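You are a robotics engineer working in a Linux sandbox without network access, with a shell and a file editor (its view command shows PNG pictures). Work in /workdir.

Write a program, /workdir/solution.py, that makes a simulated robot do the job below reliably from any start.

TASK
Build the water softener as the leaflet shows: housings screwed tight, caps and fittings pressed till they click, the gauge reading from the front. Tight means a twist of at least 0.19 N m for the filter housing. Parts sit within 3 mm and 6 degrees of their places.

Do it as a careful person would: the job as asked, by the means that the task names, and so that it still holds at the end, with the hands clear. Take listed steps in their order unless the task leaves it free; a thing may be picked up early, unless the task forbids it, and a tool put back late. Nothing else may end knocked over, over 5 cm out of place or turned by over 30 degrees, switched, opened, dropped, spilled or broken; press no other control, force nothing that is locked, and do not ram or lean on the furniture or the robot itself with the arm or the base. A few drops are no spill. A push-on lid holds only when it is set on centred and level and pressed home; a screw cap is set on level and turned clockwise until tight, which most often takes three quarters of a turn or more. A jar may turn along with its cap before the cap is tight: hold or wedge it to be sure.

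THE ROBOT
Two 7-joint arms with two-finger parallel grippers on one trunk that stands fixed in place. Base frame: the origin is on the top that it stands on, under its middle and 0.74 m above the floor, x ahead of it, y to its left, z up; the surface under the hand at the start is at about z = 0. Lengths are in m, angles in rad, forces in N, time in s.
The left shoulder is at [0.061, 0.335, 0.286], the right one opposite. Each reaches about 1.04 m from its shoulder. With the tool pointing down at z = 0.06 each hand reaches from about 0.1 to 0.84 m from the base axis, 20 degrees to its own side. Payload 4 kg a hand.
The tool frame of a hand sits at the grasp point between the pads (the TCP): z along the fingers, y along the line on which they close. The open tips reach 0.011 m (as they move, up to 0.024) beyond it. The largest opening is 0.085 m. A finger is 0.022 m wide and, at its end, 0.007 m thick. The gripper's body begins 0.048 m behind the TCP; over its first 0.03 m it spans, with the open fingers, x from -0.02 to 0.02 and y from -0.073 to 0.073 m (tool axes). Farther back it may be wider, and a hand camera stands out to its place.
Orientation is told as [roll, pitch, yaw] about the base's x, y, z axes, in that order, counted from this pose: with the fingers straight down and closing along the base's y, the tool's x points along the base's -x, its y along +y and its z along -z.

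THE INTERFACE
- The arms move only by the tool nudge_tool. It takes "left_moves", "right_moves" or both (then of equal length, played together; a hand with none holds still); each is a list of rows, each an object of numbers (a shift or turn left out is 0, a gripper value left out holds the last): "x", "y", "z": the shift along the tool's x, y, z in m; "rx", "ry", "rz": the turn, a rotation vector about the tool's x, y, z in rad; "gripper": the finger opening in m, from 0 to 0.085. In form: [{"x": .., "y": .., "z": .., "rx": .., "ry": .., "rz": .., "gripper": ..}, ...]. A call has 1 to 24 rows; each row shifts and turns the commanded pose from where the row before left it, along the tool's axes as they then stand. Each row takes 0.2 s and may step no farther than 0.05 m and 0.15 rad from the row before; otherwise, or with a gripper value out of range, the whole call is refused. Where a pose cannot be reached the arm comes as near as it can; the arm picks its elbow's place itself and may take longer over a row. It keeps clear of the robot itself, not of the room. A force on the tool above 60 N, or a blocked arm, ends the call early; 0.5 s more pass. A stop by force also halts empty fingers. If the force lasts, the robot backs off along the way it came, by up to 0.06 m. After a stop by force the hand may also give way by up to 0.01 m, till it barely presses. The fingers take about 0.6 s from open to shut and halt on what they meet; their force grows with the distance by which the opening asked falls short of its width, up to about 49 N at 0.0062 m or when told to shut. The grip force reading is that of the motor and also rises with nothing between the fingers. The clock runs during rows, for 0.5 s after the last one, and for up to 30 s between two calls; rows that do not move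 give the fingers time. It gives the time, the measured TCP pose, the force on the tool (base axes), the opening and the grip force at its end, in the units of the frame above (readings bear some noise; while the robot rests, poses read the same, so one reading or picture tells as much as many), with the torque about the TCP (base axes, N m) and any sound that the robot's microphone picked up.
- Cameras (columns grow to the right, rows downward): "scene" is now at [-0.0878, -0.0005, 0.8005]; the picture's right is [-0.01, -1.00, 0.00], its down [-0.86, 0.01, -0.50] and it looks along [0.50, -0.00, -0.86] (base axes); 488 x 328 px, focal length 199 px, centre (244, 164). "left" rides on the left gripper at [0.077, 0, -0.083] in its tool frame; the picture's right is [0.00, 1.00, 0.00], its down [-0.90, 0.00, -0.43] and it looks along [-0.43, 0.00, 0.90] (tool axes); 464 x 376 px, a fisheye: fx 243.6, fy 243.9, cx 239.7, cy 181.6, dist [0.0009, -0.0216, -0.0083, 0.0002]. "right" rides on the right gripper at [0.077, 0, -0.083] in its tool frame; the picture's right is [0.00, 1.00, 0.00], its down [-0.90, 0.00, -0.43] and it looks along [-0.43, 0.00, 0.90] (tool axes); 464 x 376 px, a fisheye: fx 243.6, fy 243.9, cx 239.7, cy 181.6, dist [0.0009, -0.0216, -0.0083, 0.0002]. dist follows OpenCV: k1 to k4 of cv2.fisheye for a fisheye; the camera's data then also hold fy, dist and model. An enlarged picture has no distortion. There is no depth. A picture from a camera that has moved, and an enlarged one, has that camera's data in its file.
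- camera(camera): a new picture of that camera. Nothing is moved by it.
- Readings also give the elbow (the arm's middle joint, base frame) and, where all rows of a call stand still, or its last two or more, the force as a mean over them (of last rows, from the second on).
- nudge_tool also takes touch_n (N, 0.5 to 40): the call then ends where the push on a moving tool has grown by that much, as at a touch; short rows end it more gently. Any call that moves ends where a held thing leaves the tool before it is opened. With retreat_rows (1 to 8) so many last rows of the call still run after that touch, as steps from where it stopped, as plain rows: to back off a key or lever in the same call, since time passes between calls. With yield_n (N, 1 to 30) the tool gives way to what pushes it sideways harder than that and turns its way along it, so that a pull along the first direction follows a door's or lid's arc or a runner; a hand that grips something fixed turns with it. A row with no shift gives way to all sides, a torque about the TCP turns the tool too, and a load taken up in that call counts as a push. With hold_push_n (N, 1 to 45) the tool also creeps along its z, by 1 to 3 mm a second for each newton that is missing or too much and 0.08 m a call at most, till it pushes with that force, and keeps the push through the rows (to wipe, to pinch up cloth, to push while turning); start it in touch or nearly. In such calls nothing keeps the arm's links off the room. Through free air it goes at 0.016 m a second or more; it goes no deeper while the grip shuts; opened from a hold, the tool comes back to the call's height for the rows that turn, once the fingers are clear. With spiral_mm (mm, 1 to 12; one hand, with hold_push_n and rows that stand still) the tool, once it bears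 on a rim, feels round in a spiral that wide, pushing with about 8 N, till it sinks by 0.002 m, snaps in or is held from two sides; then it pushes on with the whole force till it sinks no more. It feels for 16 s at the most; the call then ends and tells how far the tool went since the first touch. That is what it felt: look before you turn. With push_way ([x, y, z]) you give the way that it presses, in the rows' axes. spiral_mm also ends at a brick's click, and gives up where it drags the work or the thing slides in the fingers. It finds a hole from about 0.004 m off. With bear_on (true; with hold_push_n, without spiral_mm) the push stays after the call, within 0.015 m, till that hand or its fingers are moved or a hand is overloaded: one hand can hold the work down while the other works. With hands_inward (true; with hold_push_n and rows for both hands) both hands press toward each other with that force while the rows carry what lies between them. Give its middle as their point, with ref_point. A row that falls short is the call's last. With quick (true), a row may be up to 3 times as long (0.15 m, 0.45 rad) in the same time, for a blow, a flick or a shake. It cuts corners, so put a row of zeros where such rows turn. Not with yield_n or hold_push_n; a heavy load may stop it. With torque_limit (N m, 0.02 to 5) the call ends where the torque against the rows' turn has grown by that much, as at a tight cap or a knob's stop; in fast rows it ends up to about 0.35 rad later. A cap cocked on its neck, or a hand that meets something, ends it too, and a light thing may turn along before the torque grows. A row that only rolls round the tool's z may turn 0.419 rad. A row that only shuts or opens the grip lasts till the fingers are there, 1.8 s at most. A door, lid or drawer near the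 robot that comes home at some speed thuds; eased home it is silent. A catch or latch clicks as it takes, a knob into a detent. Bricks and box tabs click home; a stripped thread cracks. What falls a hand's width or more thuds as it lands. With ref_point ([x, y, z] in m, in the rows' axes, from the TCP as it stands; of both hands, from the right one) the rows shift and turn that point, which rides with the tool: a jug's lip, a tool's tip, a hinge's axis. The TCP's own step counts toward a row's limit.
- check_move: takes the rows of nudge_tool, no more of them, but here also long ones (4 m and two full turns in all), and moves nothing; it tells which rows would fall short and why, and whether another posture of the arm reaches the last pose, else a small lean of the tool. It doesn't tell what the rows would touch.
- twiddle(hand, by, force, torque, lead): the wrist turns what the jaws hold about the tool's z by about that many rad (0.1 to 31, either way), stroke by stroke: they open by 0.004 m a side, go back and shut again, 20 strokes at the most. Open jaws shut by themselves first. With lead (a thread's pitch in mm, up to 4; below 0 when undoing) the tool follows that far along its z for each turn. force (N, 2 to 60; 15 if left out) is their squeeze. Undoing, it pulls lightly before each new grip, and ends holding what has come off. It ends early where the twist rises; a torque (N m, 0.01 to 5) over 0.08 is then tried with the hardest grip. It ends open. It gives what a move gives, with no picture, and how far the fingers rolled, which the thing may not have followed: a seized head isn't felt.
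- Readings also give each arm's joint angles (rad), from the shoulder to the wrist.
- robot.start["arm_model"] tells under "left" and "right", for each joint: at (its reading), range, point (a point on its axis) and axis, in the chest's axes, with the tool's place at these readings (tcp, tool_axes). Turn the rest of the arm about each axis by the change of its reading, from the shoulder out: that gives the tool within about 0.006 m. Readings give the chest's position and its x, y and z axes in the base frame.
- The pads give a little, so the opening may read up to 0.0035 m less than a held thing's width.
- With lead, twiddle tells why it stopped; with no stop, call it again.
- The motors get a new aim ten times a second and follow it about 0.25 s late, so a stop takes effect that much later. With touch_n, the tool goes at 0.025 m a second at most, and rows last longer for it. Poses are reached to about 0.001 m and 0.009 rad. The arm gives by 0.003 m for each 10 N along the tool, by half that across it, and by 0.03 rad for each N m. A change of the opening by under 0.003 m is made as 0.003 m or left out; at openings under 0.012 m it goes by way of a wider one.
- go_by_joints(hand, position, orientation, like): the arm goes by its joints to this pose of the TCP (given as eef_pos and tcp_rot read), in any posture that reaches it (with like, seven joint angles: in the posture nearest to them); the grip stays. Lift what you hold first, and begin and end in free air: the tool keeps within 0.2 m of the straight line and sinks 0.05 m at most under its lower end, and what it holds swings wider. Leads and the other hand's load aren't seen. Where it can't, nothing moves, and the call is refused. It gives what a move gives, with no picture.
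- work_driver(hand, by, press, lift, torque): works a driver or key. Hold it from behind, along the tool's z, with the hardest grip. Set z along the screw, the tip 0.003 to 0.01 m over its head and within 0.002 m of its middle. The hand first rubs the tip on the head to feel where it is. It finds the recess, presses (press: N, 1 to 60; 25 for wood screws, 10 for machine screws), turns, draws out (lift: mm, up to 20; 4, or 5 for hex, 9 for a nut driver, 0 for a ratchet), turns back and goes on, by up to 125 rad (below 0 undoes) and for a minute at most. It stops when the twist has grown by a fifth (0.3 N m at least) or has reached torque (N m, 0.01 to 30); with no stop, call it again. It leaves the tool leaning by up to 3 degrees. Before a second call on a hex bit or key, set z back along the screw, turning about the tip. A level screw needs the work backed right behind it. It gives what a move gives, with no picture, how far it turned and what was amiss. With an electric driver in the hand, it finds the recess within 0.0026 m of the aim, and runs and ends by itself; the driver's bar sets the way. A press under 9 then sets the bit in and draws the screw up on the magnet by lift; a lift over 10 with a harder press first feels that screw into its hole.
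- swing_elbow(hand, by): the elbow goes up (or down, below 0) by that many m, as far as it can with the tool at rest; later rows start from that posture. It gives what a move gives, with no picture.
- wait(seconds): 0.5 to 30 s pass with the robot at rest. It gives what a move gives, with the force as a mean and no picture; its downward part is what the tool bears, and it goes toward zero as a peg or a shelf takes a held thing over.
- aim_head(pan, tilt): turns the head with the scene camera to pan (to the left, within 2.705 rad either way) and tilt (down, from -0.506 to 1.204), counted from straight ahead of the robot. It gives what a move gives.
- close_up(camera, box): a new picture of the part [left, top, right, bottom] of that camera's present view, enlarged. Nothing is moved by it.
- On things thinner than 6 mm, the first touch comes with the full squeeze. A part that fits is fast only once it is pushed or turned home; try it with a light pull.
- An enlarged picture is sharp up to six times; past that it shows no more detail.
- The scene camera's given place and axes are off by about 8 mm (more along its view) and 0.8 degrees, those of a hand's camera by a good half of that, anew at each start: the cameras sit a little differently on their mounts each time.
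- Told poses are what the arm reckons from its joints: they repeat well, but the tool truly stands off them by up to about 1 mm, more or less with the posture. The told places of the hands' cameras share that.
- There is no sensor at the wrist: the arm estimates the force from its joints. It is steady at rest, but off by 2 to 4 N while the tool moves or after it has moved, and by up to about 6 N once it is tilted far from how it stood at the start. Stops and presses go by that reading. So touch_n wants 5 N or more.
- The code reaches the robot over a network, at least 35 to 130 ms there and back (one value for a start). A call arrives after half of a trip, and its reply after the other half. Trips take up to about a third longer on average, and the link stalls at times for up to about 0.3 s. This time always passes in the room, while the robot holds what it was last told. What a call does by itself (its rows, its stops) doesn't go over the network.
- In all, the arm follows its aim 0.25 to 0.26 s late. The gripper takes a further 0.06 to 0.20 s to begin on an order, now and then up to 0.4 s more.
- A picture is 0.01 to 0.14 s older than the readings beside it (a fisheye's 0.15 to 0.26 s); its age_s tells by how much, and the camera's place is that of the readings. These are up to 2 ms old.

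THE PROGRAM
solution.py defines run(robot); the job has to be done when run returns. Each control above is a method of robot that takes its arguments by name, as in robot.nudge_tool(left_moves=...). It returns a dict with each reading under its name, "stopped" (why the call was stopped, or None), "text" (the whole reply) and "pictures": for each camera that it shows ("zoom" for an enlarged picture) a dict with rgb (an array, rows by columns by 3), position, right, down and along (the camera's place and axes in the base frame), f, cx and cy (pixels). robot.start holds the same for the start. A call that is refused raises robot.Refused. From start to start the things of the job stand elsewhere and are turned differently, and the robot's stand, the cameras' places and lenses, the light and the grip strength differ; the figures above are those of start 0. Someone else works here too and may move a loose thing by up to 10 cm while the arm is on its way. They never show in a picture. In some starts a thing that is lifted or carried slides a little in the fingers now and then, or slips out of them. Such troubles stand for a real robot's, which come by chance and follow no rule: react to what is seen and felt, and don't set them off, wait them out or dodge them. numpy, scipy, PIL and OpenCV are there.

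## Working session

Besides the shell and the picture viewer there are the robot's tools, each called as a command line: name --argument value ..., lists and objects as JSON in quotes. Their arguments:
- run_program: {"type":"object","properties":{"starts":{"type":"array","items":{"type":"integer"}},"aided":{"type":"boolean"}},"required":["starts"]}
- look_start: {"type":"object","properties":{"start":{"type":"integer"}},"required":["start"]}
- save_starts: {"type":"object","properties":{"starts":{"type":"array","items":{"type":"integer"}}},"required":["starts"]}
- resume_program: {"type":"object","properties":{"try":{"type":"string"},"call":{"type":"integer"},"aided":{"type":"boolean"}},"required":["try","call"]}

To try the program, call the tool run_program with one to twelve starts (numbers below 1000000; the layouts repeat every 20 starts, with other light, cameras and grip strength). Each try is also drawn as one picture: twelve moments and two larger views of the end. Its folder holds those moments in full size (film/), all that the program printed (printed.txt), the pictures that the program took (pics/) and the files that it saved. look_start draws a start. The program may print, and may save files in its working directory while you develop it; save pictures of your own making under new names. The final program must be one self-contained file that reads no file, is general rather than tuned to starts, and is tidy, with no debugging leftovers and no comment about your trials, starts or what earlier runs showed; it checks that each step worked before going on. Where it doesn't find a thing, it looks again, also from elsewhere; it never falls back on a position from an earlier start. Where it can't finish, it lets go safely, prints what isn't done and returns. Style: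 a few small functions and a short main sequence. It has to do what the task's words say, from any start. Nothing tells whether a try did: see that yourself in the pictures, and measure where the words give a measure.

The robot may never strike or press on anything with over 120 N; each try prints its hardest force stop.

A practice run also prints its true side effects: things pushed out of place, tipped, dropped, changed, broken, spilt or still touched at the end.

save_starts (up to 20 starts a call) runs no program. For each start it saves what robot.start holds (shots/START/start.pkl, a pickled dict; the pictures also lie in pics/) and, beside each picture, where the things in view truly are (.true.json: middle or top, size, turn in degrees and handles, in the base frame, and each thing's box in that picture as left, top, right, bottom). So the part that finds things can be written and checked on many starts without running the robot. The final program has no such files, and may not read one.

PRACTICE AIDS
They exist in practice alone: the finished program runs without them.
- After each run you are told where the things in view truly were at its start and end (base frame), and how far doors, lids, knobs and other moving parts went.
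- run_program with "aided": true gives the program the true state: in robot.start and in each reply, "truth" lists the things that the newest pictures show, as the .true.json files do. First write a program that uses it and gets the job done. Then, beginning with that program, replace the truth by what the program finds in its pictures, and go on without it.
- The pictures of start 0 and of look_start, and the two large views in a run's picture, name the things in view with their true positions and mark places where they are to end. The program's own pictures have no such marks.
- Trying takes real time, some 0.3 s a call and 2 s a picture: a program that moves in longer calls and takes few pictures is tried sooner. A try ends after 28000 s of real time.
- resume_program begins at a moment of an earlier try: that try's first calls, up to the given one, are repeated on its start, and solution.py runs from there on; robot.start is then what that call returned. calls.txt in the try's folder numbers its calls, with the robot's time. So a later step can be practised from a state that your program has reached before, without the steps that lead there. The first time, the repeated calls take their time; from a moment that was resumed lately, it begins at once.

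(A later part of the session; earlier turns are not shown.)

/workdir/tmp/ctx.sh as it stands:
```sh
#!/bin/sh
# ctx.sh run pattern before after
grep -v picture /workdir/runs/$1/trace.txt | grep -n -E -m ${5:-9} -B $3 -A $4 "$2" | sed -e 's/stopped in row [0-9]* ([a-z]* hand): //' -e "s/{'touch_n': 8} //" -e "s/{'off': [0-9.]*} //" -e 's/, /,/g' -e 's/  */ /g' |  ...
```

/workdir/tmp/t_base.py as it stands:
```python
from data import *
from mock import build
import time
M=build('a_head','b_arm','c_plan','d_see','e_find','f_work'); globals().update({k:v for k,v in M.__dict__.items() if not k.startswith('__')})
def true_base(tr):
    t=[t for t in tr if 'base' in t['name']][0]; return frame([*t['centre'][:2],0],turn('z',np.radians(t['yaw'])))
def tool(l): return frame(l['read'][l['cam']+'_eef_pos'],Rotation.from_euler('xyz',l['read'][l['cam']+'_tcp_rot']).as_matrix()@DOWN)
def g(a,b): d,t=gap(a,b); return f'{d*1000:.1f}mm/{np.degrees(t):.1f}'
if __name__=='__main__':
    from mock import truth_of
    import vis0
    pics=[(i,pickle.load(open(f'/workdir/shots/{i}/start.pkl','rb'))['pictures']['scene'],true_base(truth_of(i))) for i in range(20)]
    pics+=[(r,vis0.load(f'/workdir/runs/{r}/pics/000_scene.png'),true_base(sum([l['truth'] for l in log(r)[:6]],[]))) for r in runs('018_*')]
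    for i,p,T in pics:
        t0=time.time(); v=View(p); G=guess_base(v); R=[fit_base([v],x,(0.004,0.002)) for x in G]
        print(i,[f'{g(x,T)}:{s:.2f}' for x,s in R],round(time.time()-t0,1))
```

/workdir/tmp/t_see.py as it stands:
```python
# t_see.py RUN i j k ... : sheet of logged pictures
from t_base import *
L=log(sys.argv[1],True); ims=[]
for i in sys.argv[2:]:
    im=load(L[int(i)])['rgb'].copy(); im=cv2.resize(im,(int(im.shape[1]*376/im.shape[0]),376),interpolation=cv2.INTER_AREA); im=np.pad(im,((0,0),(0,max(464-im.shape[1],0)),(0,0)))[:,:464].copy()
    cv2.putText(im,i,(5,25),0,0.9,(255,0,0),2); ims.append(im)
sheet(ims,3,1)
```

```bash
cd /workdir/tmp && sed -n 589,600p ../runs/031_start48/trace.txt | cut -c1-170; python t_see.py 031_start48 $(sed -n 589,600p ../runs/031_start48/trace.txt | grep picture | awk '{printf $3" "}'); cat ../src/d_see.py
```

```text
== plan pressure gauge right final cost 8.8 width 0.032 lean 0.75 0.75 [0.29   0.0417 0.034 ] cpu 149
573 1214.4 R slide<travel<go<approach  [0.3716, 0.0433, 0.1593] [0.002, -0.154, 1.883] F [-1.8, 1.5, 0.7] w 0.0397 0.1  
574 1217.5 R swing<travel<go<approach {'off': 0.03} [0.3816, -0.2555, 0.1359] [0.191, -0.395, 1.464] F [-2.1, -0.7, 1.3] w 0.0397 0.1  
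575 1220.7 R swing<travel<go<approach {'off': 0.04} [0.2945, -0.3736, 0.1597] [0.0, -0.75, 1.046] F [-4.7, 1.5, 1.9] w 0.0397 0.0  
576 1221.8 R slide<travel<go<approach  [0.2936, -0.3738, 0.1042] [0.0, -0.752, 1.045] F [-3.6, 1.4, 3.4] w 0.0397 0.1  
577 1222.8 R grip<approach<pick<bring  [0.2938, -0.3734, 0.1047] [0.0, -0.751, 1.044] F [-3.6, 1.6, 2.7] w 0.0465 0.0  
579   picture 107 look<approach<pick<bring right [170, 44, 294, 168]
    examine pressure gauge 1 0.86  [ 0.3005 -0.3621  0.015 ] tilt 0 | err -0.5 2.9 0.0 true tilt 0 yaw err -0.1
580 1227.8 R slide<approach<pick<bring {'touch_n': 8} [0.2955, -0.3712, 0.0587] [0.0, -0.752, 1.044] F [-2.8, 0.9, 3.1] w 0.0465 0.1  
582   picture 108 look<approach<pick<bring right [159, 98, 307, 246]
    examine pressure gauge 2 0.29 NONE [ 0.3006 -0.3621  0.015 ] tilt 0 | err -0.4 2.9 0.0 true tilt 0 yaw err -0.1
PRINT pressure gauge: it is no longer where it was
# ---------------------------------------------------------------- seeing

class View:
    """A picture and the camera that took it."""

    def __init__(self, picture, correction=np.eye(4)):
        self.picture, self.shades = picture, {}
        self.pose = correction @ frame(picture["position"], np.column_stack([picture[axis] for axis in ("right", "down", "along")]))
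        self.logs = np.log(cv2.GaussianBlur(picture["rgb"].astype(np.float32), (0, 0), 0.7) + 10)

    @property
    def eye(self):
        return self.pose[:3, 3]

    def project(self, points):
        camera, local = self.picture, (points - self.eye) @ self.pose[:3, :3]
        flat = local[..., :2] / np.maximum(local[..., 2:], 1e-3)
        if camera.get("model") == "fisheye":
            off = np.linalg.norm(flat, axis=-1, keepdims=True) + 1e-9
            angle = np.arctan(off)
            flat = flat / off * angle * np.polyval([*camera["dist"][::-1], 1], angle ** 2)
        return flat * (camera["f"], camera.get("fy", camera["f"])) + (camera["cx"] - 0.5, camera["cy"] - 0.5)

    def shade(self, colour):
        """How much each pixel is of a colour: about 1 on it and 0 on grey. Without a colour: all three channels."""
        if colour is None:
            return self.logs / 0.3
        if colour not in self.shades:
            hue = (self.logs[..., 0] - self.logs[..., 1]) + 1j * (self.logs[..., 1] - self.logs[..., 2])
            if isinstance(colour, complex):
                shade = np.maximum((hue / colour).real - 1.2 * abs((hue / colour).imag), 0)
            else:
                shade = (self.logs.mean(2) - 4.5) / colour - 2 * abs(hue)
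            self.shades[colour] = shade.astype(np.float32)[..., None]
        return self.shades[colour]

    def sample(self, colour, pixels):
        """The shade at these pixels; not a number outside the picture."""
        shade, at = self.shade(colour), np.moveaxis(pixels[..., ::-1], -1, 0)
        return np.stack([map_coordinates(shade[..., i], at, order=1, cval=np.nan) for i in range(shade.shape[2])], -1)

    def drop(self, colour, pixels, way):
        """How clearly a colour ends at these pixels, going this way."""
        shades = self.sample(colour, pixels + np.multiply.outer((-1.2, -0.5, 0.5, 1.2), way))
        drop = shades[0] + shades[1] - shades[2] - shades[3]
        return np.tanh(0.7 * np.linalg.norm(drop, axis=-1) if colour is None else drop[..., 0])

    def contrast(self, colour, lines, band):
        """For each piece of some closed lines: how clearly the colour ends there, and its length in the picture."""
        pixels = self.project(lines)
        step = np.roll(pixels, -1, 1) - np.roll(pixels, 1, 1)
        length = np.linalg.norm(step, axis=-1) + 1e-9
        normal = step[..., ::-1] * (1, -1) / length[..., None]
        normal *= np.sign(np.sum(normal * (pixels - pixels.mean(1, keepdims=True)) * length[..., None], (1, 2)))[:, None, None]
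        normal *= np.maximum(band * self.picture["f"] / np.linalg.norm(lines[:, :1] - self.eye, axis=-1), 1.5)[..., None]
        clear = self.drop(colour, pixels, normal)
        if colour is None and band < 0.002:     # in clutter the picture changes as much along the line as across it
            clear -= self.drop(colour, pixels, 0.5 * normal[..., ::-1] * (1, -1))
        return np.nan_to_num(clear), length


def outline(drum, eyes):
    """The closed line round what is seen of a drum from each of these points."""
    x, y, z = (eyes - (drum.x, drum.y, 0)).T[..., None]
    facing, half = np.arctan2(y, x), np.arccos(np.minimum(drum.radius / np.hypot(x, y), 1))
    arc, flank = np.linspace(-1, 1, 21), np.linspace(1, 0, 8)[1:-1]
    upper = np.where((z > drum.top) & (not drum.wall), facing + np.pi + arc * (np.pi - half), facing - arc * half)
    lower = np.where((z < drum.bottom) & (not drum.wall), facing + np.pi - arc * (np.pi - half), facing + arc * half)
    angles = np.hstack([upper, facing - half + 0 * flank, lower, facing + half + 0 * flank])
    up = np.r_[1 + 0 * arc, flank, 0 * arc, flank[::-1]]
    radius, height = drum.radius - drum.wall * up, drum.bottom + (drum.top - drum.bottom) * up
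    return np.stack([drum.x + radius * np.cos(angles), drum.y + radius * np.sin(angles), height + 0 * angles], -1)


def showing(drum, eyes):
    """How much a drum's outline counts from each of these points."""
    slope = (eyes[:, 2:] - drum.top) / np.linalg.norm(eyes, axis=1, keepdims=True)
    return drum.weight * (np.clip(3 * drum.face * slope + (1 if drum.top > drum.bottom else -0.3), 0, 1) if drum.face else 1)


def polygon(corners, pieces):
    return np.linspace(corners, np.roll(corners, -1, 0), pieces, endpoint=False, axis=1).reshape(-1, 3)


BOSS = Drum(BASE_TOP, 0.046, 0.0245)
BASE_EDGE = [(WHITE, polygon(BASE_CORNERS, 12))]
BASE_BOSSES = [(GREY, BOSS._replace(x=x, y=y)) for x, y in POSTS]
BASE_MARKS = BASE_BOSSES + Table().marks()
TICK = polygon([(0.0085, -0.0005, 0), (0.0118, -0.0005, 0), (0.0118, 0.0005, 0), (0.0085, 0.0005, 0)], 2)
DIAL = ([(NEEDLE, polygon([(-0.0008, -0.0016, 0.022), (0.0009, -0.0027, 0.022), (-0.0082, -0.007, 0.022)], 5))] * 2
        + [(BLACK, carry(frame((0, -0.0015, 0.022), turn("z", angle)), TICK)) for angle in np.radians(np.arange(-30, 211, 30))])


def match(views, looks, poses, band):
    """How well the pictures show something of these looks at each pose, from about 0 to 1."""
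    total = 0
    for view in views:
        eyes, pieces = np.einsum("nij,ni->nj", poses[:, :3, :3], view.eye - poses[:, :3, 3]), []
        for colour, shape in looks:
            lines, weight = (outline(shape, eyes), showing(shape, eyes)) if isinstance(shape, Drum) else (shape, 1)
            clear, length = view.contrast(colour, carry(poses, lines), band)
            pieces.append((clear, length * weight))
        clear, length = np.concatenate(pieces, 2)
        total = total + np.sum(clear * length, 1) / (length.sum(1) + 8)
    return total / len(views)


def climb(views, looks, pose, moves, steps, pivot=(0, 0, 0)):
    """Betters a pose by ever smaller moves, each a shift and a turn about the pivot; gives it with its match."""
    moves = np.array(list(product((0, -1, 1), repeat=len(moves)))) @ np.array(moves, float)
    for step in steps:
        for _ in range(8):
            centre, rotations = carry(pose, [pivot])[0], Rotation.from_rotvec(step * moves[:, 3:]).as_matrix()
            trials = frame(centre + step * moves[:, :3] - rotations @ centre, rotations) @ pose
            scores = match(views, looks, trials, max(1.5 * step, 0.0006))
            pose = trials[scores.argmax()]
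            if scores.argmax() == 0:
                break
    return pose, scores.max()


def peaks(scores, points, count, apart):
    """The indices of the best scores whose points lie apart."""
    scores, found = scores.copy(), []
    while len(found) < count and len(scores) and scores.max() > 0:
        found.append(scores.argmax())
        scores[np.linalg.norm(points - points[found[-1]], axis=1) < apart] = 0
    return found


def places_in(view, spacing, height):
    """A grid of the table's places that a view shows at this height."""
    grid = np.mgrid[-0.15:1:spacing, -0.85:0.85:spacing, 0:1].reshape(3, -1).T
    return grid[np.isfinite(view.sample(WHITE, view.project(grid + (0, 0, height))))[:, 0]]


def fit_base(view, pose, steps):
    return climb([view], BASE_MARKS + BASE_EDGE, pose, [EAST, NORTH, (0, 0, 0, 0, 0, 9)], steps)


def find_base(view):
    """The likeliest pose of the base in a wide picture, and its match."""
    places = places_in(view, 0.007, BASE_TOP)
    bosses = places[peaks(match([view], [(GREY, BOSS)], frame(places), 0.006), places, 120, 0.015)]
    poses = (frame(bosses[:, None], turn("z", np.arange(72) * np.pi / 36)) @ frame((0, -POSTS[1][1], 0))).reshape(-1, 4, 4)
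    scores = match([view], BASE_EDGE, poses, 0.008) + match([view], BASE_BOSSES, poses, 0.006)
    fits = [fit_base(view, pose, (0.004, 0.002)) for pose in poses[peaks(scores, poses[:, :3, 3], 4, 0.04)]]
    return max(fits, key=lambda fit: fit[1], default=(None, 0))


def sight_marks(view, base, marks, least):
    """Those of the base's marks that a view shows this clearly, each as its place on the base and in the room."""
    for colour, drum in marks:
        pose, clear = climb([view], [(colour, drum)], base, [EAST, NORTH], 0.002 / 2 ** np.arange(5))
        mark = np.array([(drum.x, drum.y, drum.top)])
        if clear > least:
            yield colour, mark, carry(pose, mark)


def refine_base(views, marks, base, rough):
    """The base's pose by its marks, which are sought round a rough pose, and how many of them agree with it."""
    sights = [(mark, place, view.eye[2] ** 2 / np.sum((place - view.eye) ** 2))
              for view in views for _, mark, place in sight_marks(view, rough, marks, 0.55)]

    def moved(x):
        return base @ frame((*x[:2], 0), turn("z", x[2]))

    def misses(x):
        return np.ravel([weight * (carry(moved(x), mark) - place)[0, :2] / 0.0005 for mark, place, weight in sights])

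    x = least_squares(lambda x: np.r_[misses(x), x / (0.002, 0.002, 0.02)], np.zeros(3), loss="soft_l1", x_scale=0.001).x
    return moved(x), np.sum(np.hypot(*misses(x).reshape(-1, 2).T) < 2)


def calibrate(shots, base):
    """The camera's true place on the tool and the base's pose, from wide pictures of the base with their tool poses."""
    sights = []
    for picture, tool in shots:
        view = View(picture)
        rough, _ = fit_base(view, base, (0.008, 0.004, 0.002, 0.001))
        sights += [(view, view.pose, tool, mark, view.project(place), 1 if colour == BRASS else 0.5)
                   for colour, mark, place in sight_marks(view, rough, BASE_MARKS, 0.45)]

    def unpack(x):
        return frame(x[:3], Rotation.from_rotvec(x[3:6]).as_matrix()), base @ frame((*x[6:8], 0), turn("z", x[8]))

    def misses(x):
        mount, pose = unpack(x)
        for view, told, tool, mark, pixel, weight in sights:
            view.pose = tool @ mount @ np.linalg.inv(tool) @ told
            yield weight * (view.project(carry(pose, mark)) - pixel)[0]
        yield x[:6] / np.repeat((0.02, 0.04), 3)

    result = least_squares(lambda x: np.concatenate(list(misses(x))), np.zeros(9), loss="soft_l1", f_scale=0.3, x_scale=0.001)
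    return *unpack(result.x), len(sights), np.percentile(abs(result.fun), 75)


def around(place, reach, spacing):
    """A grid of level places round one."""
    side = np.arange(-(reach // spacing), reach // spacing + 1) * spacing
    return place + np.array([(x, y, 0) for x in side for y in side])


def flipped(pose, height):
    """A pose turned end for end about the point at this height on its axis."""
    return pose @ frame((0, 0, 2 * height), turn("x", np.pi))


def read_dial(views, pose):
    """The gauge's pose by the marks on its dial, and their match, raised as they are finer than an outline."""
    poses = frame(around(np.zeros(3), 0.0031, 0.001))[:, None] @ pose @ spin(np.arange(72) * np.pi / 36)
    poses, moves = poses.reshape(-1, 4, 4), [EAST, NORTH, (0, 0, 0, *(90 * pose[:3, 2]))]
    likeliest = peaks(match(views, DIAL, poses, 0.001) + 1, poses[:, :3, 0], 4, 0.3)
    pose, clear = max((climb(views, DIAL, poses[i], moves, (0.0004, 0.0002, 0.0001)) for i in likeliest), key=lambda fit: fit[1])
    return pose, 1.4 * clear


def settle(views, kind, pose, steps):
    """Betters the pose of a thing that rests on the table, at the height that it has."""
    pitch, pixel = Thing(kind, pose).pitch, np.linalg.norm(views[-1].eye - pose[:3, 3]) / views[-1].picture["f"]
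    turning = [(0, 0, 0, 0, 0, 2 / kind.height)] * int(pitch == LYING)
    fit = climb(views, kind.looks, pose, [EAST, NORTH] + turning, steps, (0, 0, kind.mark))
    return read_dial(views, fit[0]) if kind is GAUGE and pitch == 0 and pixel < 0.0005 else fit


def locate(views, thing, reach, keep=0.03):
    """The likeliest pose of a thing near its supposed one, standing, lying or upside down, and its match.
    It keeps the way that it is supposed to rest unless another matches better by so much."""
    kind, spacing = thing.kind, min(thing.kind.radius / 3, 0.004)
    place = np.r_[carry(thing.pose, [(0, 0, kind.mark)])[0, :2], thing.place[2]]
    starts = [frame(around(np.zeros(3), reach, spacing)) @ thing.pose]
    starts += [resting(kind, around(place, reach, spacing), [0], pitch) for pitch in (0, np.pi)[:1 + (kind is GAUGE)] if pitch != thing.pitch]
    starts += [resting(kind, around(place, reach + kind.radius, 1.5 * spacing), headings, LYING) @ frame((0, 0, kind.height / 2 - kind.mark))
               for headings in HEADINGS[::2].reshape(2, 6).T]
    starts = [poses[match(views, kind.looks, poses, 1.3 * spacing).argmax()] for poses in starts]
    starts += [flipped(pose, kind.mark) for pose in starts if Thing(kind, pose).pitch == LYING and not kind.hole]
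    fits = [settle(views, kind, pose, (0.002, 0.001, 0.0005)) for pose in starts]
    return fits[np.argmax([score + keep * (i == 0) for i, (_, score) in enumerate(fits)])]


def right_way_round(views, kind, pose):
    """The pose of a thing with like ends, flipped if its hole says so on the ends that face the cameras."""
    hole, poses, votes = Drum(0, 0, kind.hole, face=-1), [pose, flipped(pose, kind.height / 2)], [0, 0]
    for view, i in product(views, (0, 1)):
        if kind.hole and showing(hole, carry(np.linalg.inv(poses[i]), [view.eye])) > 0.4:
            votes[i] += climb([view], [(None, hole)], poses[i], [EAST, NORTH], (0.0005, 0.00025))[1] - 0.38
    return poses[np.argmax(votes)]


def examine(views, thing, reach, trust=1, keep=0.03, doubt=0.01):
    """The exact pose of a thing in enlarged pictures, or None. A thing that is expected there is taken on more trust.
    Several pictures also tell on what it stands, if they show it beyond doubt."""
    kind, (pose, _) = thing.kind, locate(views, thing, reach, keep)
    found = Thing(kind, pose)
    ray, height = np.mean([view.eye for view in views], 0) - found.middle, found.place[2]
    floors = [height] + [floor for floor in FLOORS if len(views) > 1 and 0.001 < abs(floor - height) < 0.01]
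    fits = [settle(views, kind, frame(ray / ray[2] * (floor - height)) @ pose, 0.001 / 2 ** np.arange(4)) for floor in floors]
    pose, _ = fits[np.argmax([score + doubt * (i == 0) for i, (_, score) in enumerate(fits)])]
    clear = settle(views[-1:], kind, pose, (0.0005,))[1]
    return right_way_round(views, kind, pose) if clear * (trust if found.pitch == thing.pitch else 1) > kind.sure else None


def detect(view, kind, table, look):
    """The things of a kind that a wide picture may show by one of its looks, and the table doesn't list, with their matches."""
    (colour, drum), spacing = look, min(kind.radius / 2, 0.005)
    places = places_in(view, spacing, drum.top)
    places = places[(cdist(places, table.places()).min(1) < 0.55) & (np.linalg.norm(places - view.eye, axis=1) < 1.6 * view.eye[2])]
    places[:, 2] = np.where(table.off_base(places) < 0, BASE_TOP, FLOORS[1])
    if colour is not None:
        toward = (view.eye - places) * (1, 1, 0)
        fronts = places + (0, 0, (drum.top + drum.bottom) / 2) + 0.7 * drum.radius * toward / np.linalg.norm(toward, axis=1)[:, None]
        shown = cv2.dilate(view.shade(colour), np.ones((9, 9)) if drum.wall else None)
        places = places[map_coordinates(shown, view.project(fronts).T[::-1], order=0) > 0.4]
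    places = places[table.distance(places + (0, 0, 0.004)) > 0.002]
    scores = np.concatenate([match([view], [look], frame(some), 1.2 * spacing) for some in np.array_split(places, 8)])
    fits = [locate([view], Thing(kind, frame(places[i])), spacing) for i in peaks(scores - 0.15, places, 8, 1.7 * kind.radius)]
    return [(Thing(kind, pose), clear) for pose, clear in fits]
```

View /workdir/tmp/a.png

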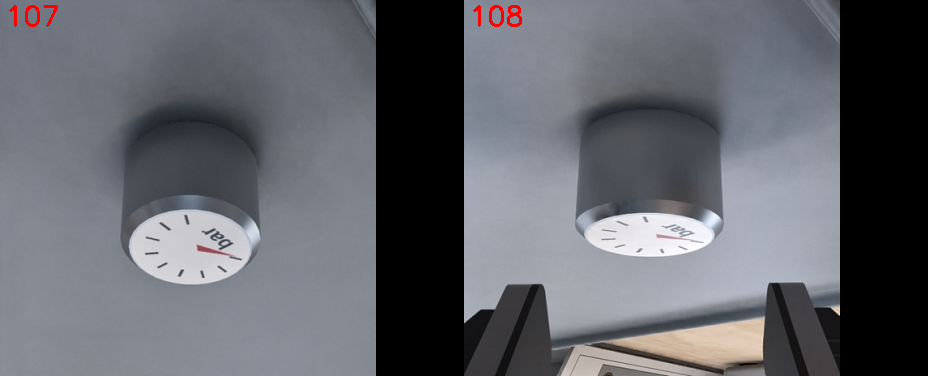

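```bash
cd /workdir && grep -E "inlet" runs/031_start55/trace.txt | cut -c1-150 | head -34; tmp/ctx.sh 031_start53 "PRINT pressure gauge: it did" 46 32 1 | grep -v -E "travel" | cut -c1-175
```

```text
    examine inlet nipple 1 0.37  [ 0.0475 -0.2375  0.0125] tilt 90 | err -0.5 3.5 3.5 true tilt 90
== plan inlet nipple right aside cost 18.0 width 0.043 lean 0.75 0.0 [0.2053 0.3139 0.0125] cpu 186
    examine inlet nipple 1 0.36  [ 0.0511 -0.2365  0.0125] tilt 90 | err 3.1 4.5 3.5 true tilt 90
    examine inlet nipple 2 0.47  [ 0.0482 -0.2409  0.0085] tilt 90 | err 0.2 0.1 -0.5 true tilt 90
    hold inlet nipple sunk 0 [0.2273 0.3142 0.0424] tilt 90 | err 0.3 0.2 0.4 true tilt 90
== plan inlet nipple left aside cost 11.5 width 0.017 lean 0.75 0.82 [ 0.3589 -0.2447  0.004 ] cpu 188
    examine inlet nipple 1 0.47  [0.2234 0.3141 0.0125] tilt 90 | err -2.6 0.1 -0.5 true tilt 90
PRINT inlet nipple: it needs another grasp
== plan inlet nipple left aside cost 10.8 width 0.017 lean 0.75 0.82 [ 0.3589 -0.2447  0.004 ] cpu 188
    examine inlet nipple 1 0.28  [0.2149 0.3135 0.0125] tilt 90 | err -11.1 -0.5 -0.5 true tilt 90
    examine inlet nipple 2 0.37  [0.2049 0.3145 0.0125] tilt 90 | err -21.1 0.5 -0.5 true tilt 90
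PRINT inlet nipple: it needs another grasp
== plan inlet nipple left aside cost 17.9 width 0.017 lean 0.45 0.45 [0.3053 0.37   0.0125] cpu 195
    examine inlet nipple 1 0.56  [0.2247 0.3144 0.0125] tilt 90 | err -1.3 0.4 -0.5 true tilt 90
PRINT inlet nipple: it needs another grasp
== plan inlet nipple left aside cost 11.0 width 0.017 lean 0.75 0.82 [ 0.3589 -0.2447  0.004 ] cpu 196
    examine inlet nipple 1 0.40  [0.2055 0.3143 0.0125] tilt 90 | err -20.5 0.3 -0.5 true tilt 90
PRINT inlet nipple: it needs another grasp
== plan inlet nipple left aside cost 18.0 width 0.017 lean 0.45 0.45 [0.3053 0.37   0.0125] cpu 202
    examine inlet nipple 1 0.43  [0.2068 0.3141 0.0125] tilt 90 | err -19.2 0.1 -0.5 true tilt 90
    examine inlet nipple 2 0.48  [0.2247 0.3142 0.0125] tilt 90 | err -1.3 0.2 -0.5 true tilt 90
PRINT inlet nipple: it needs another grasp
== plan inlet nipple left aside cost 10.9 width 0.017 lean 0.75 0.82 [ 0.3589 -0.2447  0.004 ] cpu 204
    examine inlet nipple 1 0.40  [0.2056 0.3144 0.0125] tilt 90 | err -20.4 0.4 -0.5 true tilt 90
PRINT inlet nipple: it needs another grasp
== plan inlet nipple left aside cost 17.9 width 0.017 lean 0.45 0.45 [0.3053 0.37   0.0125] cpu 211
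    examine inlet nipple 1 0.42  [0.2068 0.3142 0.0125] tilt 90 | err -19.2 0.2 -0.5 true tilt 90
    examine inlet nipple 2 0.48  [0.2247 0.3143 0.0125] tilt 90 | err -1.3 0.3 -0.5 true tilt 90
PRINT inlet nipple: it needs another grasp
== plan inlet nipple left aside cost 10.9 width 0.017 lean 0.75 0.82 [ 0.3589 -0.2447  0.004 ] cpu 212
    examine inlet nipple 1 0.40  [0.2051 0.3142 0.0125] tilt 90 | err -20.9 0.2 -0.5 true tilt 90
PRINT inlet nipple: it needs another grasp
== plan inlet nipple left aside cost 18.0 width 0.017 lean 0.45 0.45 [0.3053 0.37   0.0125] cpu 218
    examine inlet nipple 1 0.55  [0.2245 0.3144 0.0125] tilt 90 | err -1.5 0.4 -0.5 true tilt 90
523-617 1255.4 R push<insert<place<bring {'hold_push_n': 12,'spiral_mm': 4} [0.434,0.087,0.0705] [0.117,-0.014,2.209] F [-1.1,-1.8,2.6] w 0.0312 38.1 STOP it sank and bears ag
524-618 1257.4 R push<insert<place<bring {'hold_push_n': 2} [0.4345,0.0877,0.072] [0.114,-0.016,2.21] F [0.0,-0.7,1.8] w 0.0312 38.2 
525-619 1258.8 R slide<lower<insert<place [0.4347,0.0878,0.071] [0.114,-0.016,2.21] F [-0.4,-0.8,3.1] w 0.0312 37.6 STOP touch 
526-620 1260.8 R push<press<place<bring {'hold_push_n': 12} [0.4348,0.0879,0.071] [0.115,-0.016,2.21] F [-2.3,-2.8,11.4] w 0.0312 38.6 
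527-621 1262.8 R push<press<place<bring {'hold_push_n': 22} [0.4347,0.088,0.0709] [0.114,-0.016,2.21] F [-3.5,-3.7,22.0] w 0.0312 38.5 
528-622 1264.8 R push<press<place<bring {'hold_push_n': 30} [0.4343,0.0884,0.0693] [0.108,-0.021,2.211] F [-1.9,-1.9,30.0] w 0.0317 38.5 
529-623 1266.9 R push<press<place<bring {'hold_push_n': 36} [0.4339,0.0876,0.0647] [0.112,-0.026,2.211] F [-2.8,-0.1,34.4] w 0.0312 39.2 
530-624 1268.9 R push<press<place<bring {'hold_push_n': 2} [0.4341,0.0878,0.066] [0.113,-0.016,2.21] F [0.6,0.9,1.9] w 0.0312 38.3 
531-625 1269.9 R grip<release<place<bring [0.4342,0.0878,0.0661] [0.115,-0.016,2.21] F [0.4,0.6,2.6] w 0.0452 0.1 
532-626 1271.7 R slide<rise<place<bring [0.4348,0.0875,0.1024] [0.113,-0.016,2.21] F [0.2,-1.3,1.7] w 0.0452 0.1 
536-630 1282.5 R grip<reach_over<touch_top<press_home [0.4294,0.086,0.0995] [0.0,0.0,-2.358] F [-0.1,0.5,0.5] w 0.0 37.3 
537-631 1284.7 R slide<lower<touch_top<press_home [0.4297,0.0861,0.0897] [0.0,0.0,-2.358] F [-0.3,0.2,1.6] w 0.0 37.0 STOP touch 
538- proud 10.0
539-632 1286.7 R push<press<press_home {'hold_push_n': 12} [0.43,0.0865,0.0895] [0.002,0.0,-2.358] F [-3.2,-2.6,11.5] w 0.0 37.5 
540-633 1288.7 R push<press<press_home {'hold_push_n': 22} [0.4299,0.0863,0.0894] [0.002,0.009,-2.36] F [-3.0,-2.5,21.6] w 0.0 35.9 
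541-634 1290.7 R push<press<press_home {'hold_push_n': 30} [0.4298,0.0862,0.0893] [0.002,0.016,-2.359] F [-2.6,-2.7,30.0] w 0.0 35.9 
542-635 1292.8 R push<press<press_home {'hold_push_n': 38} [0.4296,0.086,0.0893] [0.004,0.028,-2.36] F [-0.8,-2.4,37.5] w 0.0 36.0 
543-636 1294.8 R push<press<press_home {'hold_push_n': 45} [0.4294,0.0859,0.0892] [0.003,0.035,-2.36] F [-0.5,-2.6,45.4] w 0.0 35.9 
544-637 1296.8 R push<press<press_home {'hold_push_n': 45} [0.4292,0.0856,0.0889] [0.002,0.035,-2.36] F [0.0,-0.6,43.4] w 0.0 35.4 
545-638 1298.0 R press<press_home [0.4291,0.0856,0.0889] [0.002,0.035,-2.36] F [-1.0,-1.7,46.9] w 0.0 35.8 
546-639 1299.3 R press<press_home [0.4291,0.0856,0.0889] [0.002,0.035,-2.36] F [-1.4,-2.1,48.4] w 0.0 36.0 
547-640 1300.6 R press<press_home [0.4292,0.086,0.0889] [0.002,0.037,-2.359] F [-1.8,-2.5,51.5] w 0.0 35.9 
548-641 1306.0 R press<press_home [0.4291,0.0861,0.0889] [0.004,0.035,-2.36] F [-2.3,-3.8,51.9] w 0.0 35.9 
549-642 1308.2 R push<press<press_home {'hold_push_n': 2} [0.4305,0.0873,0.0894] [0.0,0.0,-2.358] F [-1.2,-0.6,1.1] w 0.0 37.1 
550-643 1309.2 R slide<rise<press_home [0.4301,0.0869,0.1094] [0.0,0.002,-2.358] F [0.9,-1.0,0.3] w 0.0 36.6 
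554-647 1312.8 R grip<reach_over<touch_top<press_home [0.4296,0.0861,0.0998] [0.0,0.0,-2.358] F [-0.5,-1.5,1.5] w 0.0 36.9 
555-648 1315.0 R slide<lower<touch_top<press_home [0.43,0.0863,0.0896] [0.0,0.0,-2.358] F [0.6,-2.5,2.4] w 0.0 36.6 STOP touch 
556- proud 9.9
557-649 1317.0 R push<press<press_home {'hold_push_n': 12} [0.4301,0.0864,0.0894] [0.002,0.0,-2.358] F [-2.0,-5.6,11.9] w 0.0 36.0 
558-650 1319.0 R push<press<press_home {'hold_push_n': 22} [0.43,0.0863,0.0893] [0.002,0.009,-2.358] F [-2.0,-5.0,22.2] w 0.0 36.4 
559-651 1321.0 R push<press<press_home {'hold_push_n': 30} [0.43,0.0861,0.0892] [0.0,0.016,-2.358] F [-2.4,-4.1,29.3] w 0.0 36.3 
560-652 1323.1 R push<press<press_home {'hold_push_n': 38} [0.4287,0.083,0.0889] [0.0,0.014,-2.358] F [-4.2,-6.5,37.6] w 0.0 36.5 
561-653 1325.1 R push<press<press_home {'hold_push_n': 45} [0.4286,0.0831,0.0888] [0.002,0.014,-2.358] F [-4.8,-9.3,44.3] w 0.0 36.6 
562-654 1327.1 R push<press<press_home {'hold_push_n': 45} [0.43,0.086,0.089] [0.003,0.019,-2.358] F [-5.2,-8.8,44.3] w 0.0 35.9 
563-655 1328.3 R press<press_home [0.4301,0.086,0.089] [0.001,0.021,-2.358] F [-6.1,-8.4,47.4] w 0.0 35.5 
564-656 1329.5 R press<press_home [0.4301,0.086,0.089] [0.003,0.019,-2.358] F [-6.5,-10.1,49.5] w 0.0 36.3 
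565-657 1330.8 R press<press_home [0.4301,0.086,0.089] [0.001,0.021,-2.358] F [-7.3,-9.9,52.6] w 0.0 35.6 
566-658 1336.2 R press<press_home [0.4301,0.0861,0.089] [0.003,0.019,-2.36] F [-7.4,-9.5,53.2] w 0.0 35.8 
567-659 1338.2 R push<press<press_home {'hold_push_n': 2} [0.43,0.0865,0.0903] [0.0,0.0,-2.358] F [-2.0,-1.8,1.4] w 0.0 37.1 
568-660 1339.2 R slide<rise<press_home [0.4298,0.0859,0.1101] [0.0,0.002,-2.358] F [0.2,-0.8,0.8] w 0.0 36.4 
569:PRINT pressure gauge: it did not click
570-661 1340.4 R grip<recover [0.4298,0.086,0.1099] [0.0,0.002,-2.358] F [0.1,-0.9,0.8] w 0.012 0.0 
571-662 1341.9 R slide<rise<recover [0.43,0.0862,0.1704] [0.0,0.002,-2.358] F [0.1,0.9,0.3] w 0.012 0.1 
572-== plan pressure gauge right aside cost 6.1 width 0.032 lean 0.15 0.15 [ 0.52 -0.2295 0.004 ] cpu 149
574-664 1345.7 R grip<approach<pick<bring [0.4304,0.0883,0.134] [0.003,-0.148,-2.098] F [1.8,0.8,2.6] w 0.046 0.1 
575- examine pressure gauge 1 1.22 [0.4284 0.0838 0.045 ] tilt 0 | err -1.6 -1.2 -1.0 true tilt 0 yaw err -0.4
576-PRINT pressure gauge: it needs another grasp
577-667 1348.9 R grip<recover [0.4304,0.0883,0.134] [0.003,-0.148,-2.098] F [1.6,0.8,2.6] w 0.058 0.0 
578-668 1350.3 R slide<rise<recover [0.4309,0.0879,0.1945] [0.003,-0.148,-2.098] F [0.0,-0.2,1.0] w 0.058 0.0 
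579-== plan pressure gauge right aside cost 6.7 width 0.032 lean 0.15 0.15 [ 0.4244 -0.2039 0.004 ] cpu 151
582-671 1354.3 R grip<approach<pick<bring [0.4298,0.0857,0.1343] [0.003,-0.148,-2.098] F [1.6,-0.6,2.1] w 0.046 0.1 
583- examine pressure gauge 1 1.22 [0.4284 0.0839 0.045 ] tilt 0 | err -1.6 -1.1 -1.0 true tilt 0 yaw err -0.4
584-674 1358.9 R slide<approach<pick<bring [0.4299,0.0862,0.0892] [-0.004,-0.154,-2.088] F [-0.7,-0.1,2.4] w 0.046 0.0 
585- examine pressure gauge 2 1.20 [0.4284 0.0837 0.045 ] tilt 0 | err -1.6 -1.3 -1.0 true tilt 0 yaw err -0.4
586-677 1363.8 R slide<approach<pick<bring [0.4294,0.0862,0.0648] [0.004,-0.148,-2.098] F [0.4,-1.2,1.4] w 0.046 0.0 
587-678 1365.0 R grip<pick<bring [0.4303,0.0855,0.0651] [0.007,-0.148,-2.1] F [2.0,-2.4,1.7] w 0.032 40.4 
588-679 1366.1 R slide<rise<pick<bring [0.4291,0.0866,0.0949] [0.004,-0.148,-2.098] F [-0.3,-0.7,0.2] w 0.032 40.1 
593- dial 0.58 [ 0.4202 -0.2063 0.0408] tilt 0 | err -4.8 -3.3 -5.2 true tilt 0 yaw err -58.8
594- hold pressure gauge sunk 4 [ 0.4241 -0.2036 0.0408] tilt 0 | err -0.9 -0.6 -5.2 true tilt 0 yaw err -58.8
595-686 1377.7 R slide<lower<set_down<bring [0.4242,-0.2016,0.0337] [0.004,-0.147,-1.52] F [0.8,-0.6,2.6] w 0.032 40.4 
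596-687 1378.9 R grip<release<set_down<bring [0.4242,-0.2016,0.0337] [0.004,-0.147,-1.52] F [0.6,-0.5,2.4] w 0.0455 0.1 
597-688 1380.1 R slide<rise<set_down<bring [0.4238,-0.2015,0.0836] [0.003,-0.147,-1.522] F [-0.1,0.7,1.1] w 0.0455 0.0 
598-== plan pressure gauge right final cost 3.6 width 0.032 lean 0.15 0.15 [0.4296 0.0861 0.034 ] cpu 154
600-690 1386.7 R grip<approach<pick<bring [0.4262,-0.2059,0.1045] [-0.003,-0.148,2.358] F [-0.5,-2.3,1.1] w 0.0455 0.0 
601- examine pressure gauge 1 1.17 [ 0.4229 -0.2018 0.015 ] tilt 0 | err -1.1 0.2 -0.0 true tilt 0 yaw err -0.0
```

```bash
cd /workdir && grep -n -E "" runs/031_start41/trace.txt | sed -n '/== plan blending/,$p' | grep -v -E "travel|push<" | sed -e 's/, /,/g' -e 's/  */ /g' | cut -c1-150 | head -70; grep -h REFUSED runs/031_*/trace.txt | cut -c1-330
```

```text
598:== plan blending knob right final cost 5.8 width 0.026 lean 0.15 0.15 [0.3016 0.1103 0.034 ] cpu 150
603:588 1135.8 R grip<approach<pick<bring [0.3626,-0.3212,0.1049] [0.002,-0.147,-1.832] F [-1.2,0.6,1.6] w 0.0405 0.1 
604:590 picture 121 look<approach<pick<bring right [191,109,286,204]
605: examine blending knob 1 0.89 [ 0.3627 -0.3236 0.014 ] tilt 0
606:591 1139.6 R slide<approach<pick<bring {'touch_n': 8} [0.3635,-0.3207,0.0598] [0.0,-0.147,-1.832] F [1.5,0.1,0.6] w 0.0405 0.0 
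607:593 picture 122 look<approach<pick<bring right [179,133,298,251]
608: examine blending knob 2 0.87 [ 0.3627 -0.3235 0.014 ] tilt 0
609:594 1142.8 R slide<approach<pick<bring {'touch_n': 8} [0.3638,-0.3208,0.035] [-0.005,-0.152,-1.833] F [0.2,-0.1,2.0] w 0.0405 0.0 
610:595 1143.7 R grip<pick<bring [0.3638,-0.3208,0.0352] [0.0,-0.159,-1.832] F [0.2,0.3,2.5] w 0.0253 45.2 
611:596 1144.7 R slide<rise<pick<bring [0.3643,-0.3203,0.0657] [0.0,-0.159,-1.832] F [0.6,0.3,-0.5] w 0.0253 45.3 
616:602 picture 123 look<check_base<insert<place right 
617: refine 1 marks 1 off 3.7 mm 4.1 [0.3421 0.1475] -94.1 | true [0.345,0.15] -90.0
619:605 picture 124 look<tour<check_base<insert right 
621:608 picture 125 look<tour<check_base<insert right 
623:611 picture 126 look<tour<check_base<insert right 
625:614 picture 127 look<tour<check_base<insert right 
626: refine 4 marks 0 off 0.0 mm 0.0 [0.3456 0.1873] -90.5 | true [0.345,0.15] -90.0
627:PRINT blending knob: the base is not to be seen
628:615 1174.0 R slide<rise<put_aside<recover [0.3303,0.0972,0.3087] [0.002,0.002,2.883] F [0.3,-0.8,-0.9] w 0.0253 45.1 
630:617 1180.5 R slide<lower<put_aside<recover {'touch_n': 8} [0.414,-0.1625,0.0351] [-0.002,-0.159,2.616] F [0.3,-0.6,2.7] w 0.0253 45.2 STOP stopped
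631:618 1181.5 R grip<release<put_aside<recover [0.4141,-0.1624,0.035] [-0.002,-0.159,2.616] F [0.3,-0.6,2.4] w 0.0393 0.0 
632:619 1182.6 R grip<recover [0.414,-0.1624,0.035] [-0.002,-0.159,2.616] F [0.4,-0.6,2.3] w 0.0512 0.1 
633:620 1183.7 R slide<rise<recover [0.4144,-0.1631,0.0955] [-0.003,-0.159,2.616] F [-0.5,-1.7,0.0] w 0.0512 0.0 
634:== plan blending knob right final cost 3.1 width 0.026 lean 0.15 0.15 [0.3016 0.1103 0.034 ] cpu 152
636:622 1190.1 R grip<approach<pick<bring [0.4115,-0.1584,0.1047] [-0.003,-0.148,-1.57] F [0.4,-2.1,0.4] w 0.0405 0.0 
637:624 picture 128 look<approach<pick<bring right [192,109,287,204]
638: examine blending knob 1 0.91 [ 0.4124 -0.1612 0.014 ] tilt 0
639:625 1193.9 R slide<approach<pick<bring {'touch_n': 8} [0.4122,-0.1586,0.0598] [0.005,-0.154,-1.574] F [1.3,-0.8,2.4] w 0.0405 0.1 
640:627 picture 129 look<approach<pick<bring right [179,132,298,251]
641: examine blending knob 2 0.92 [ 0.4123 -0.1612 0.014 ] tilt 0
642:628 1197.1 R slide<approach<pick<bring {'touch_n': 8} [0.4125,-0.1592,0.0348] [-0.006,-0.148,-1.573] F [0.3,0.1,3.2] w 0.0405 0.1 
643:629 1198.2 R grip<pick<bring [0.4126,-0.1591,0.035] [-0.006,-0.148,-1.573] F [0.4,0.2,3.4] w 0.0253 44.5 
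644:630 1199.2 R slide<rise<pick<bring [0.4127,-0.1589,0.0648] [-0.006,-0.148,-1.573] F [0.3,-1.2,-2.0] w 0.0253 44.5 
649:636 picture 130 look<check_base<insert<place right 
650: refine 1 marks 1 off 2.9 mm 3.5 [0.3431 0.1528] -86.4 | true [0.345,0.15] -90.0
652:639 picture 131 look<tour<check_base<insert right 
654:642 picture 132 look<tour<check_base<insert right 
656:645 picture 133 look<tour<check_base<insert right 
658:648 picture 134 look<tour<check_base<insert right 
659: refine 4 marks 0 off 0.0 mm 0.0 [0.3456 0.1883] -90.5 | true [0.345,0.15] -90.0
660:PRINT blending knob: the base is not to be seen
661:649 1228.1 R slide<rise<put_aside<recover [0.3172,0.1022,0.3092] [-0.002,0.0,2.618] F [0.6,-1.5,0.0] w 0.0253 55.0 
663:651 1234.8 R slide<lower<put_aside<recover {'touch_n': 8} [0.4128,-0.1624,0.0358] [-0.005,-0.15,2.36] F [0.5,-0.8,1.5] w 0.0253 55.1 STOP stopped 
664:652 1236.0 R grip<release<put_aside<recover [0.4138,-0.1621,0.0357] [-0.005,-0.15,2.36] F [0.3,-0.8,0.8] w 0.0393 0.1 
665:653 1236.9 R grip<recover [0.4138,-0.1621,0.0357] [-0.005,-0.15,2.351] F [0.7,-0.7,0.5] w 0.0512 0.1 
666:654 1238.3 R slide<rise<recover [0.4136,-0.1622,0.0964] [-0.005,-0.15,2.351] F [-1.6,-0.9,-1.5] w 0.0512 0.1 
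667:== plan blending knob right final cost 3.2 width 0.026 lean 0.15 0.15 [0.3016 0.1103 0.034 ] cpu 153
669:656 1245.4 R grip<approach<pick<bring [0.4124,-0.1591,0.1044] [0.004,-0.148,-1.569] F [0.3,-0.9,1.7] w 0.04 0.2 
670:658 picture 135 look<approach<pick<bring right [191,109,286,204]
671: examine blending knob 1 0.91 [ 0.4129 -0.1604 0.014 ] tilt 0
672:659 1249.1 R slide<approach<pick<bring {'touch_n': 8} [0.4121,-0.1578,0.0598] [-0.007,-0.152,-1.569] F [2.2,0.2,1.8] w 0.04 0.0 
673:661 picture 136 look<approach<pick<bring right [181,132,300,251]
674: examine blending knob 2 0.91 [ 0.413 -0.1602 0.014 ] tilt 0
675:662 1252.3 R slide<approach<pick<bring {'touch_n': 8} [0.4127,-0.1581,0.0352] [0.002,-0.148,-1.578] F [0.8,-0.9,1.2] w 0.04 0.2 
676:663 1253.7 R grip<pick<bring [0.4128,-0.158,0.0354] [0.002,-0.148,-1.578] F [1.1,-0.8,1.6] w 0.026 47.8 
677:664 1254.7 R slide<rise<pick<bring [0.4124,-0.1571,0.0649] [0.002,-0.148,-1.579] F [0.2,-0.9,-2.8] w 0.026 47.7 
682:670 picture 137 look<check_base<insert<place right 
683: refine 1 marks 2 off 0.5 mm 0.4 [0.345 0.1507] -89.6 | true [0.345,0.15] -90.0
684:672 picture 138 look<aim_load<aim_load<insert right [189,169,288,268]
685: hold blending knob sunk 0 [0.3018 0.1101 0.0831] tilt 0
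686:673 1264.2 R slide<insert<place<bring [0.3004,0.111,0.104] [0.003,-0.148,-0.262] F [1.0,-1.9,2.8] w 0.026 47.3 
687:674 1268.5 R slide<lower<insert<place {'touch_n': 8} [0.2997,0.1112,0.0666] [0.003,-0.148,-0.262] F [1.0,-0.5,2.4] w 0.026 47.5 STOP stopped in ro
693:680 1279.2 R grip<release<place<bring [0.2997,0.1113,0.0645] [-0.002,-0.15,-0.26] F [0.5,0.6,1.2] w 0.0395 0.0 
694:681 1280.2 R slide<rise<place<bring [0.3,0.1121,0.0989] [-0.002,-0.15,-0.26] F [0.9,-1.5,-1.0] w 0.0395 0.1 
695:== plan pressure gauge right final cost 4.5 width 0.032 lean 0.0 0.0 [0.3017 0.1904 0.034 ] cpu 153
700:686 1288.6 R grip<approach<pick<bring [0.3284,-0.2676,0.1027] [0.0,-0.002,-0.258] F [-1.1,-1.1,2.5] w 0.0455 0.1 
701:688 picture 139 look<approach<pick<bring right [189,120,290,222]
702: examine pressure gauge 1 1.01 [ 0.3295 -0.2673 0.015 ] tilt 0 | err 1.5 -0.3 0.0 true tilt 0 yaw err 0.5
703:689 1293.1 R slide<approach<pick<bring {'touch_n': 8} [0.3299,-0.267,0.0579] [-0.002,0.0,-0.267] F [-1.8,-1.3,2.3] w 0.0455 0.2 
704:691 picture 140 look<approach<pick<bring right [174,135,303,264]
  REFUSED swing<travel<make_room<go right {'position': [0.246, -0.095, 0.3], 'orientation': [0.0, 0.0, -2.094], 'like': [0.9, 0.003, -0.0, 1.883, -0.0, 1.256, 0.147]} it found no way there; nothing moved
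  REFUSED swing<travel<set_down<bring left {'position': [0.429, 0.374, 0.098], 'orientation': [-0.0, 1.273, 2.613], 'like': [-1.041, 1.141, 0.0, 2.528, -1.725, 1.315, -2.594]} it found no way there; nothing moved
  REFUSED swing<travel<travel<set_down left {'position': [0.429, 0.374, 0.054], 'orientation': [-0.0, 1.273, 2.613], 'like': [-1.041, 1.288, 0.0, 2.463, -1.746, 1.328, -2.511]} it found no way there; nothing moved
```

```bash
cd /workdir/tmp && P=$(grep -B1 -E "examine inlet" ../runs/031_start55/trace.txt | grep picture | sed -n '3,9p;18,19p' | awk '{printf $3" "}'); echo $P; python t_see.py 031_start55 $(echo $P | cut -d' ' -f1-6) && cp a.png b.png && python t_see.py 031_start41 123 124 126 && python -c "
import cv2,numpy as np
cv2.imwrite('a.png',np.vstack([cv2.imread('b.png'),cv2.imread('a.png')]))"; cd ..; tmp/ctx.sh 031_start53 "== plan pressure" 0 26 1 | grep -v travel | cut -c1-260;  grep -h -A1 "spiral_mm" runs/031_start53/trace.txt | tail -2 | head -1 | cut -c150-420
```

```text
119 121 122 123 124 125 126 136 137
503:== plan pressure gauge right final cost 7.2 width 0.032 lean 0.0 0.0 [0.4297 0.0852 0.034 ] cpu 145
507-598 1218.8 R grip<approach<pick<bring [0.3314,-0.2991,0.1031] [0.002,0.002,-0.263] F [-0.4,-2.5,2.6] w 0.0455 0.0 
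508- examine pressure gauge 1 1.05 [ 0.3317 -0.2987 0.015 ] tilt 0 | err -0.3 0.3 0.0 true tilt 0 yaw err -0.1
509-601 1223.8 R slide<approach<pick<bring [0.3315,-0.2994,0.0582] [0.002,0.003,-0.263] F [0.3,-3.0,1.7] w 0.0455 0.1 
510- examine pressure gauge 2 0.94 [ 0.3318 -0.2986 0.015 ] tilt 0 | err -0.2 0.4 0.0 true tilt 0 yaw err -0.1
511-604 1228.8 R slide<approach<pick<bring [0.332,-0.2991,0.0328] [-0.005,-0.002,-0.264] F [0.8,-1.4,2.1] w 0.0455 0.1 
512-605 1229.8 R grip<pick<bring [0.3321,-0.299,0.0329] [-0.005,-0.002,-0.255] F [1.0,-1.2,2.1] w 0.0312 38.2 
513-606 1230.9 R slide<rise<pick<bring [0.3316,-0.2991,0.0635] [-0.005,-0.002,-0.255] F [-0.4,-1.6,0.5] w 0.0312 38.3 
518- refine 1 marks 2 off 0.5 mm 0.4 [0.3717 0.0763] 142.6 | true [0.372,0.075] 142.0
519- dial 0.46 [0.4259 0.0825 0.0788] tilt 0 | err -3.1 -2.5 -5.2 true tilt 0 yaw err 92.3
520- hold pressure gauge sunk 5 [0.4297 0.0854 0.0788] tilt 0 | err 0.7 0.4 -5.2 true tilt 0 yaw err 92.3
521-615 1249.4 R slide<insert<place<bring [0.4306,0.0857,0.1028] [-0.001,-0.009,2.215] F [2.2,-1.5,2.3] w 0.0312 37.9 
522-616 1251.0 R slide<lower<insert<place [0.4313,0.0873,0.1002] [0.003,-0.012,2.215] F [2.5,-0.1,1.3] w 0.0312 37.7 STOP touch 
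523-617 1255.4 R push<insert<place<bring {'hold_push_n': 12,'spiral_mm': 4} [0.434,0.087,0.0705] [0.117,-0.014,2.209] F [-1.1,-1.8,2.6] w 0.0312 38.1 STOP it sank and bears again,or is held from two sides {'the
524-618 1257.4 R push<insert<place<bring {'hold_push_n': 2} [0.4345,0.0877,0.072] [0.114,-0.016,2.21] F [0.0,-0.7,1.8] w 0.0312 38.2 
525-619 1258.8 R slide<lower<insert<place [0.4347,0.0878,0.071] [0.114,-0.016,2.21] F [-0.4,-0.8,3.1] w 0.0312 37.6 STOP touch 
526-620 1260.8 R push<press<place<bring {'hold_push_n': 12} [0.4348,0.0879,0.071] [0.115,-0.016,2.21] F [-2.3,-2.8,11.4] w 0.0312 38.6 
527-621 1262.8 R push<press<place<bring {'hold_push_n': 22} [0.4347,0.088,0.0709] [0.114,-0.016,2.21] F [-3.5,-3.7,22.0] w 0.0312 38.5 
528-622 1264.8 R push<press<place<bring {'hold_push_n': 30} [0.4343,0.0884,0.0693] [0.108,-0.021,2.211] F [-1.9,-1.9,30.0] w 0.0317 38.5 
529-623 1266.9 R push<press<place<bring {'hold_push_n': 36} [0.4339,0.0876,0.0647] [0.112,-0.026,2.211] F [-2.8,-0.1,34.4] w 0.0312 39.2 
1.3 STOP stopped in row 7 (right hand): it sank and bears again, or is held from two sides {'the right tool went since the first touch': '[-0.0003, -0.0006, -0.0055]'}
```

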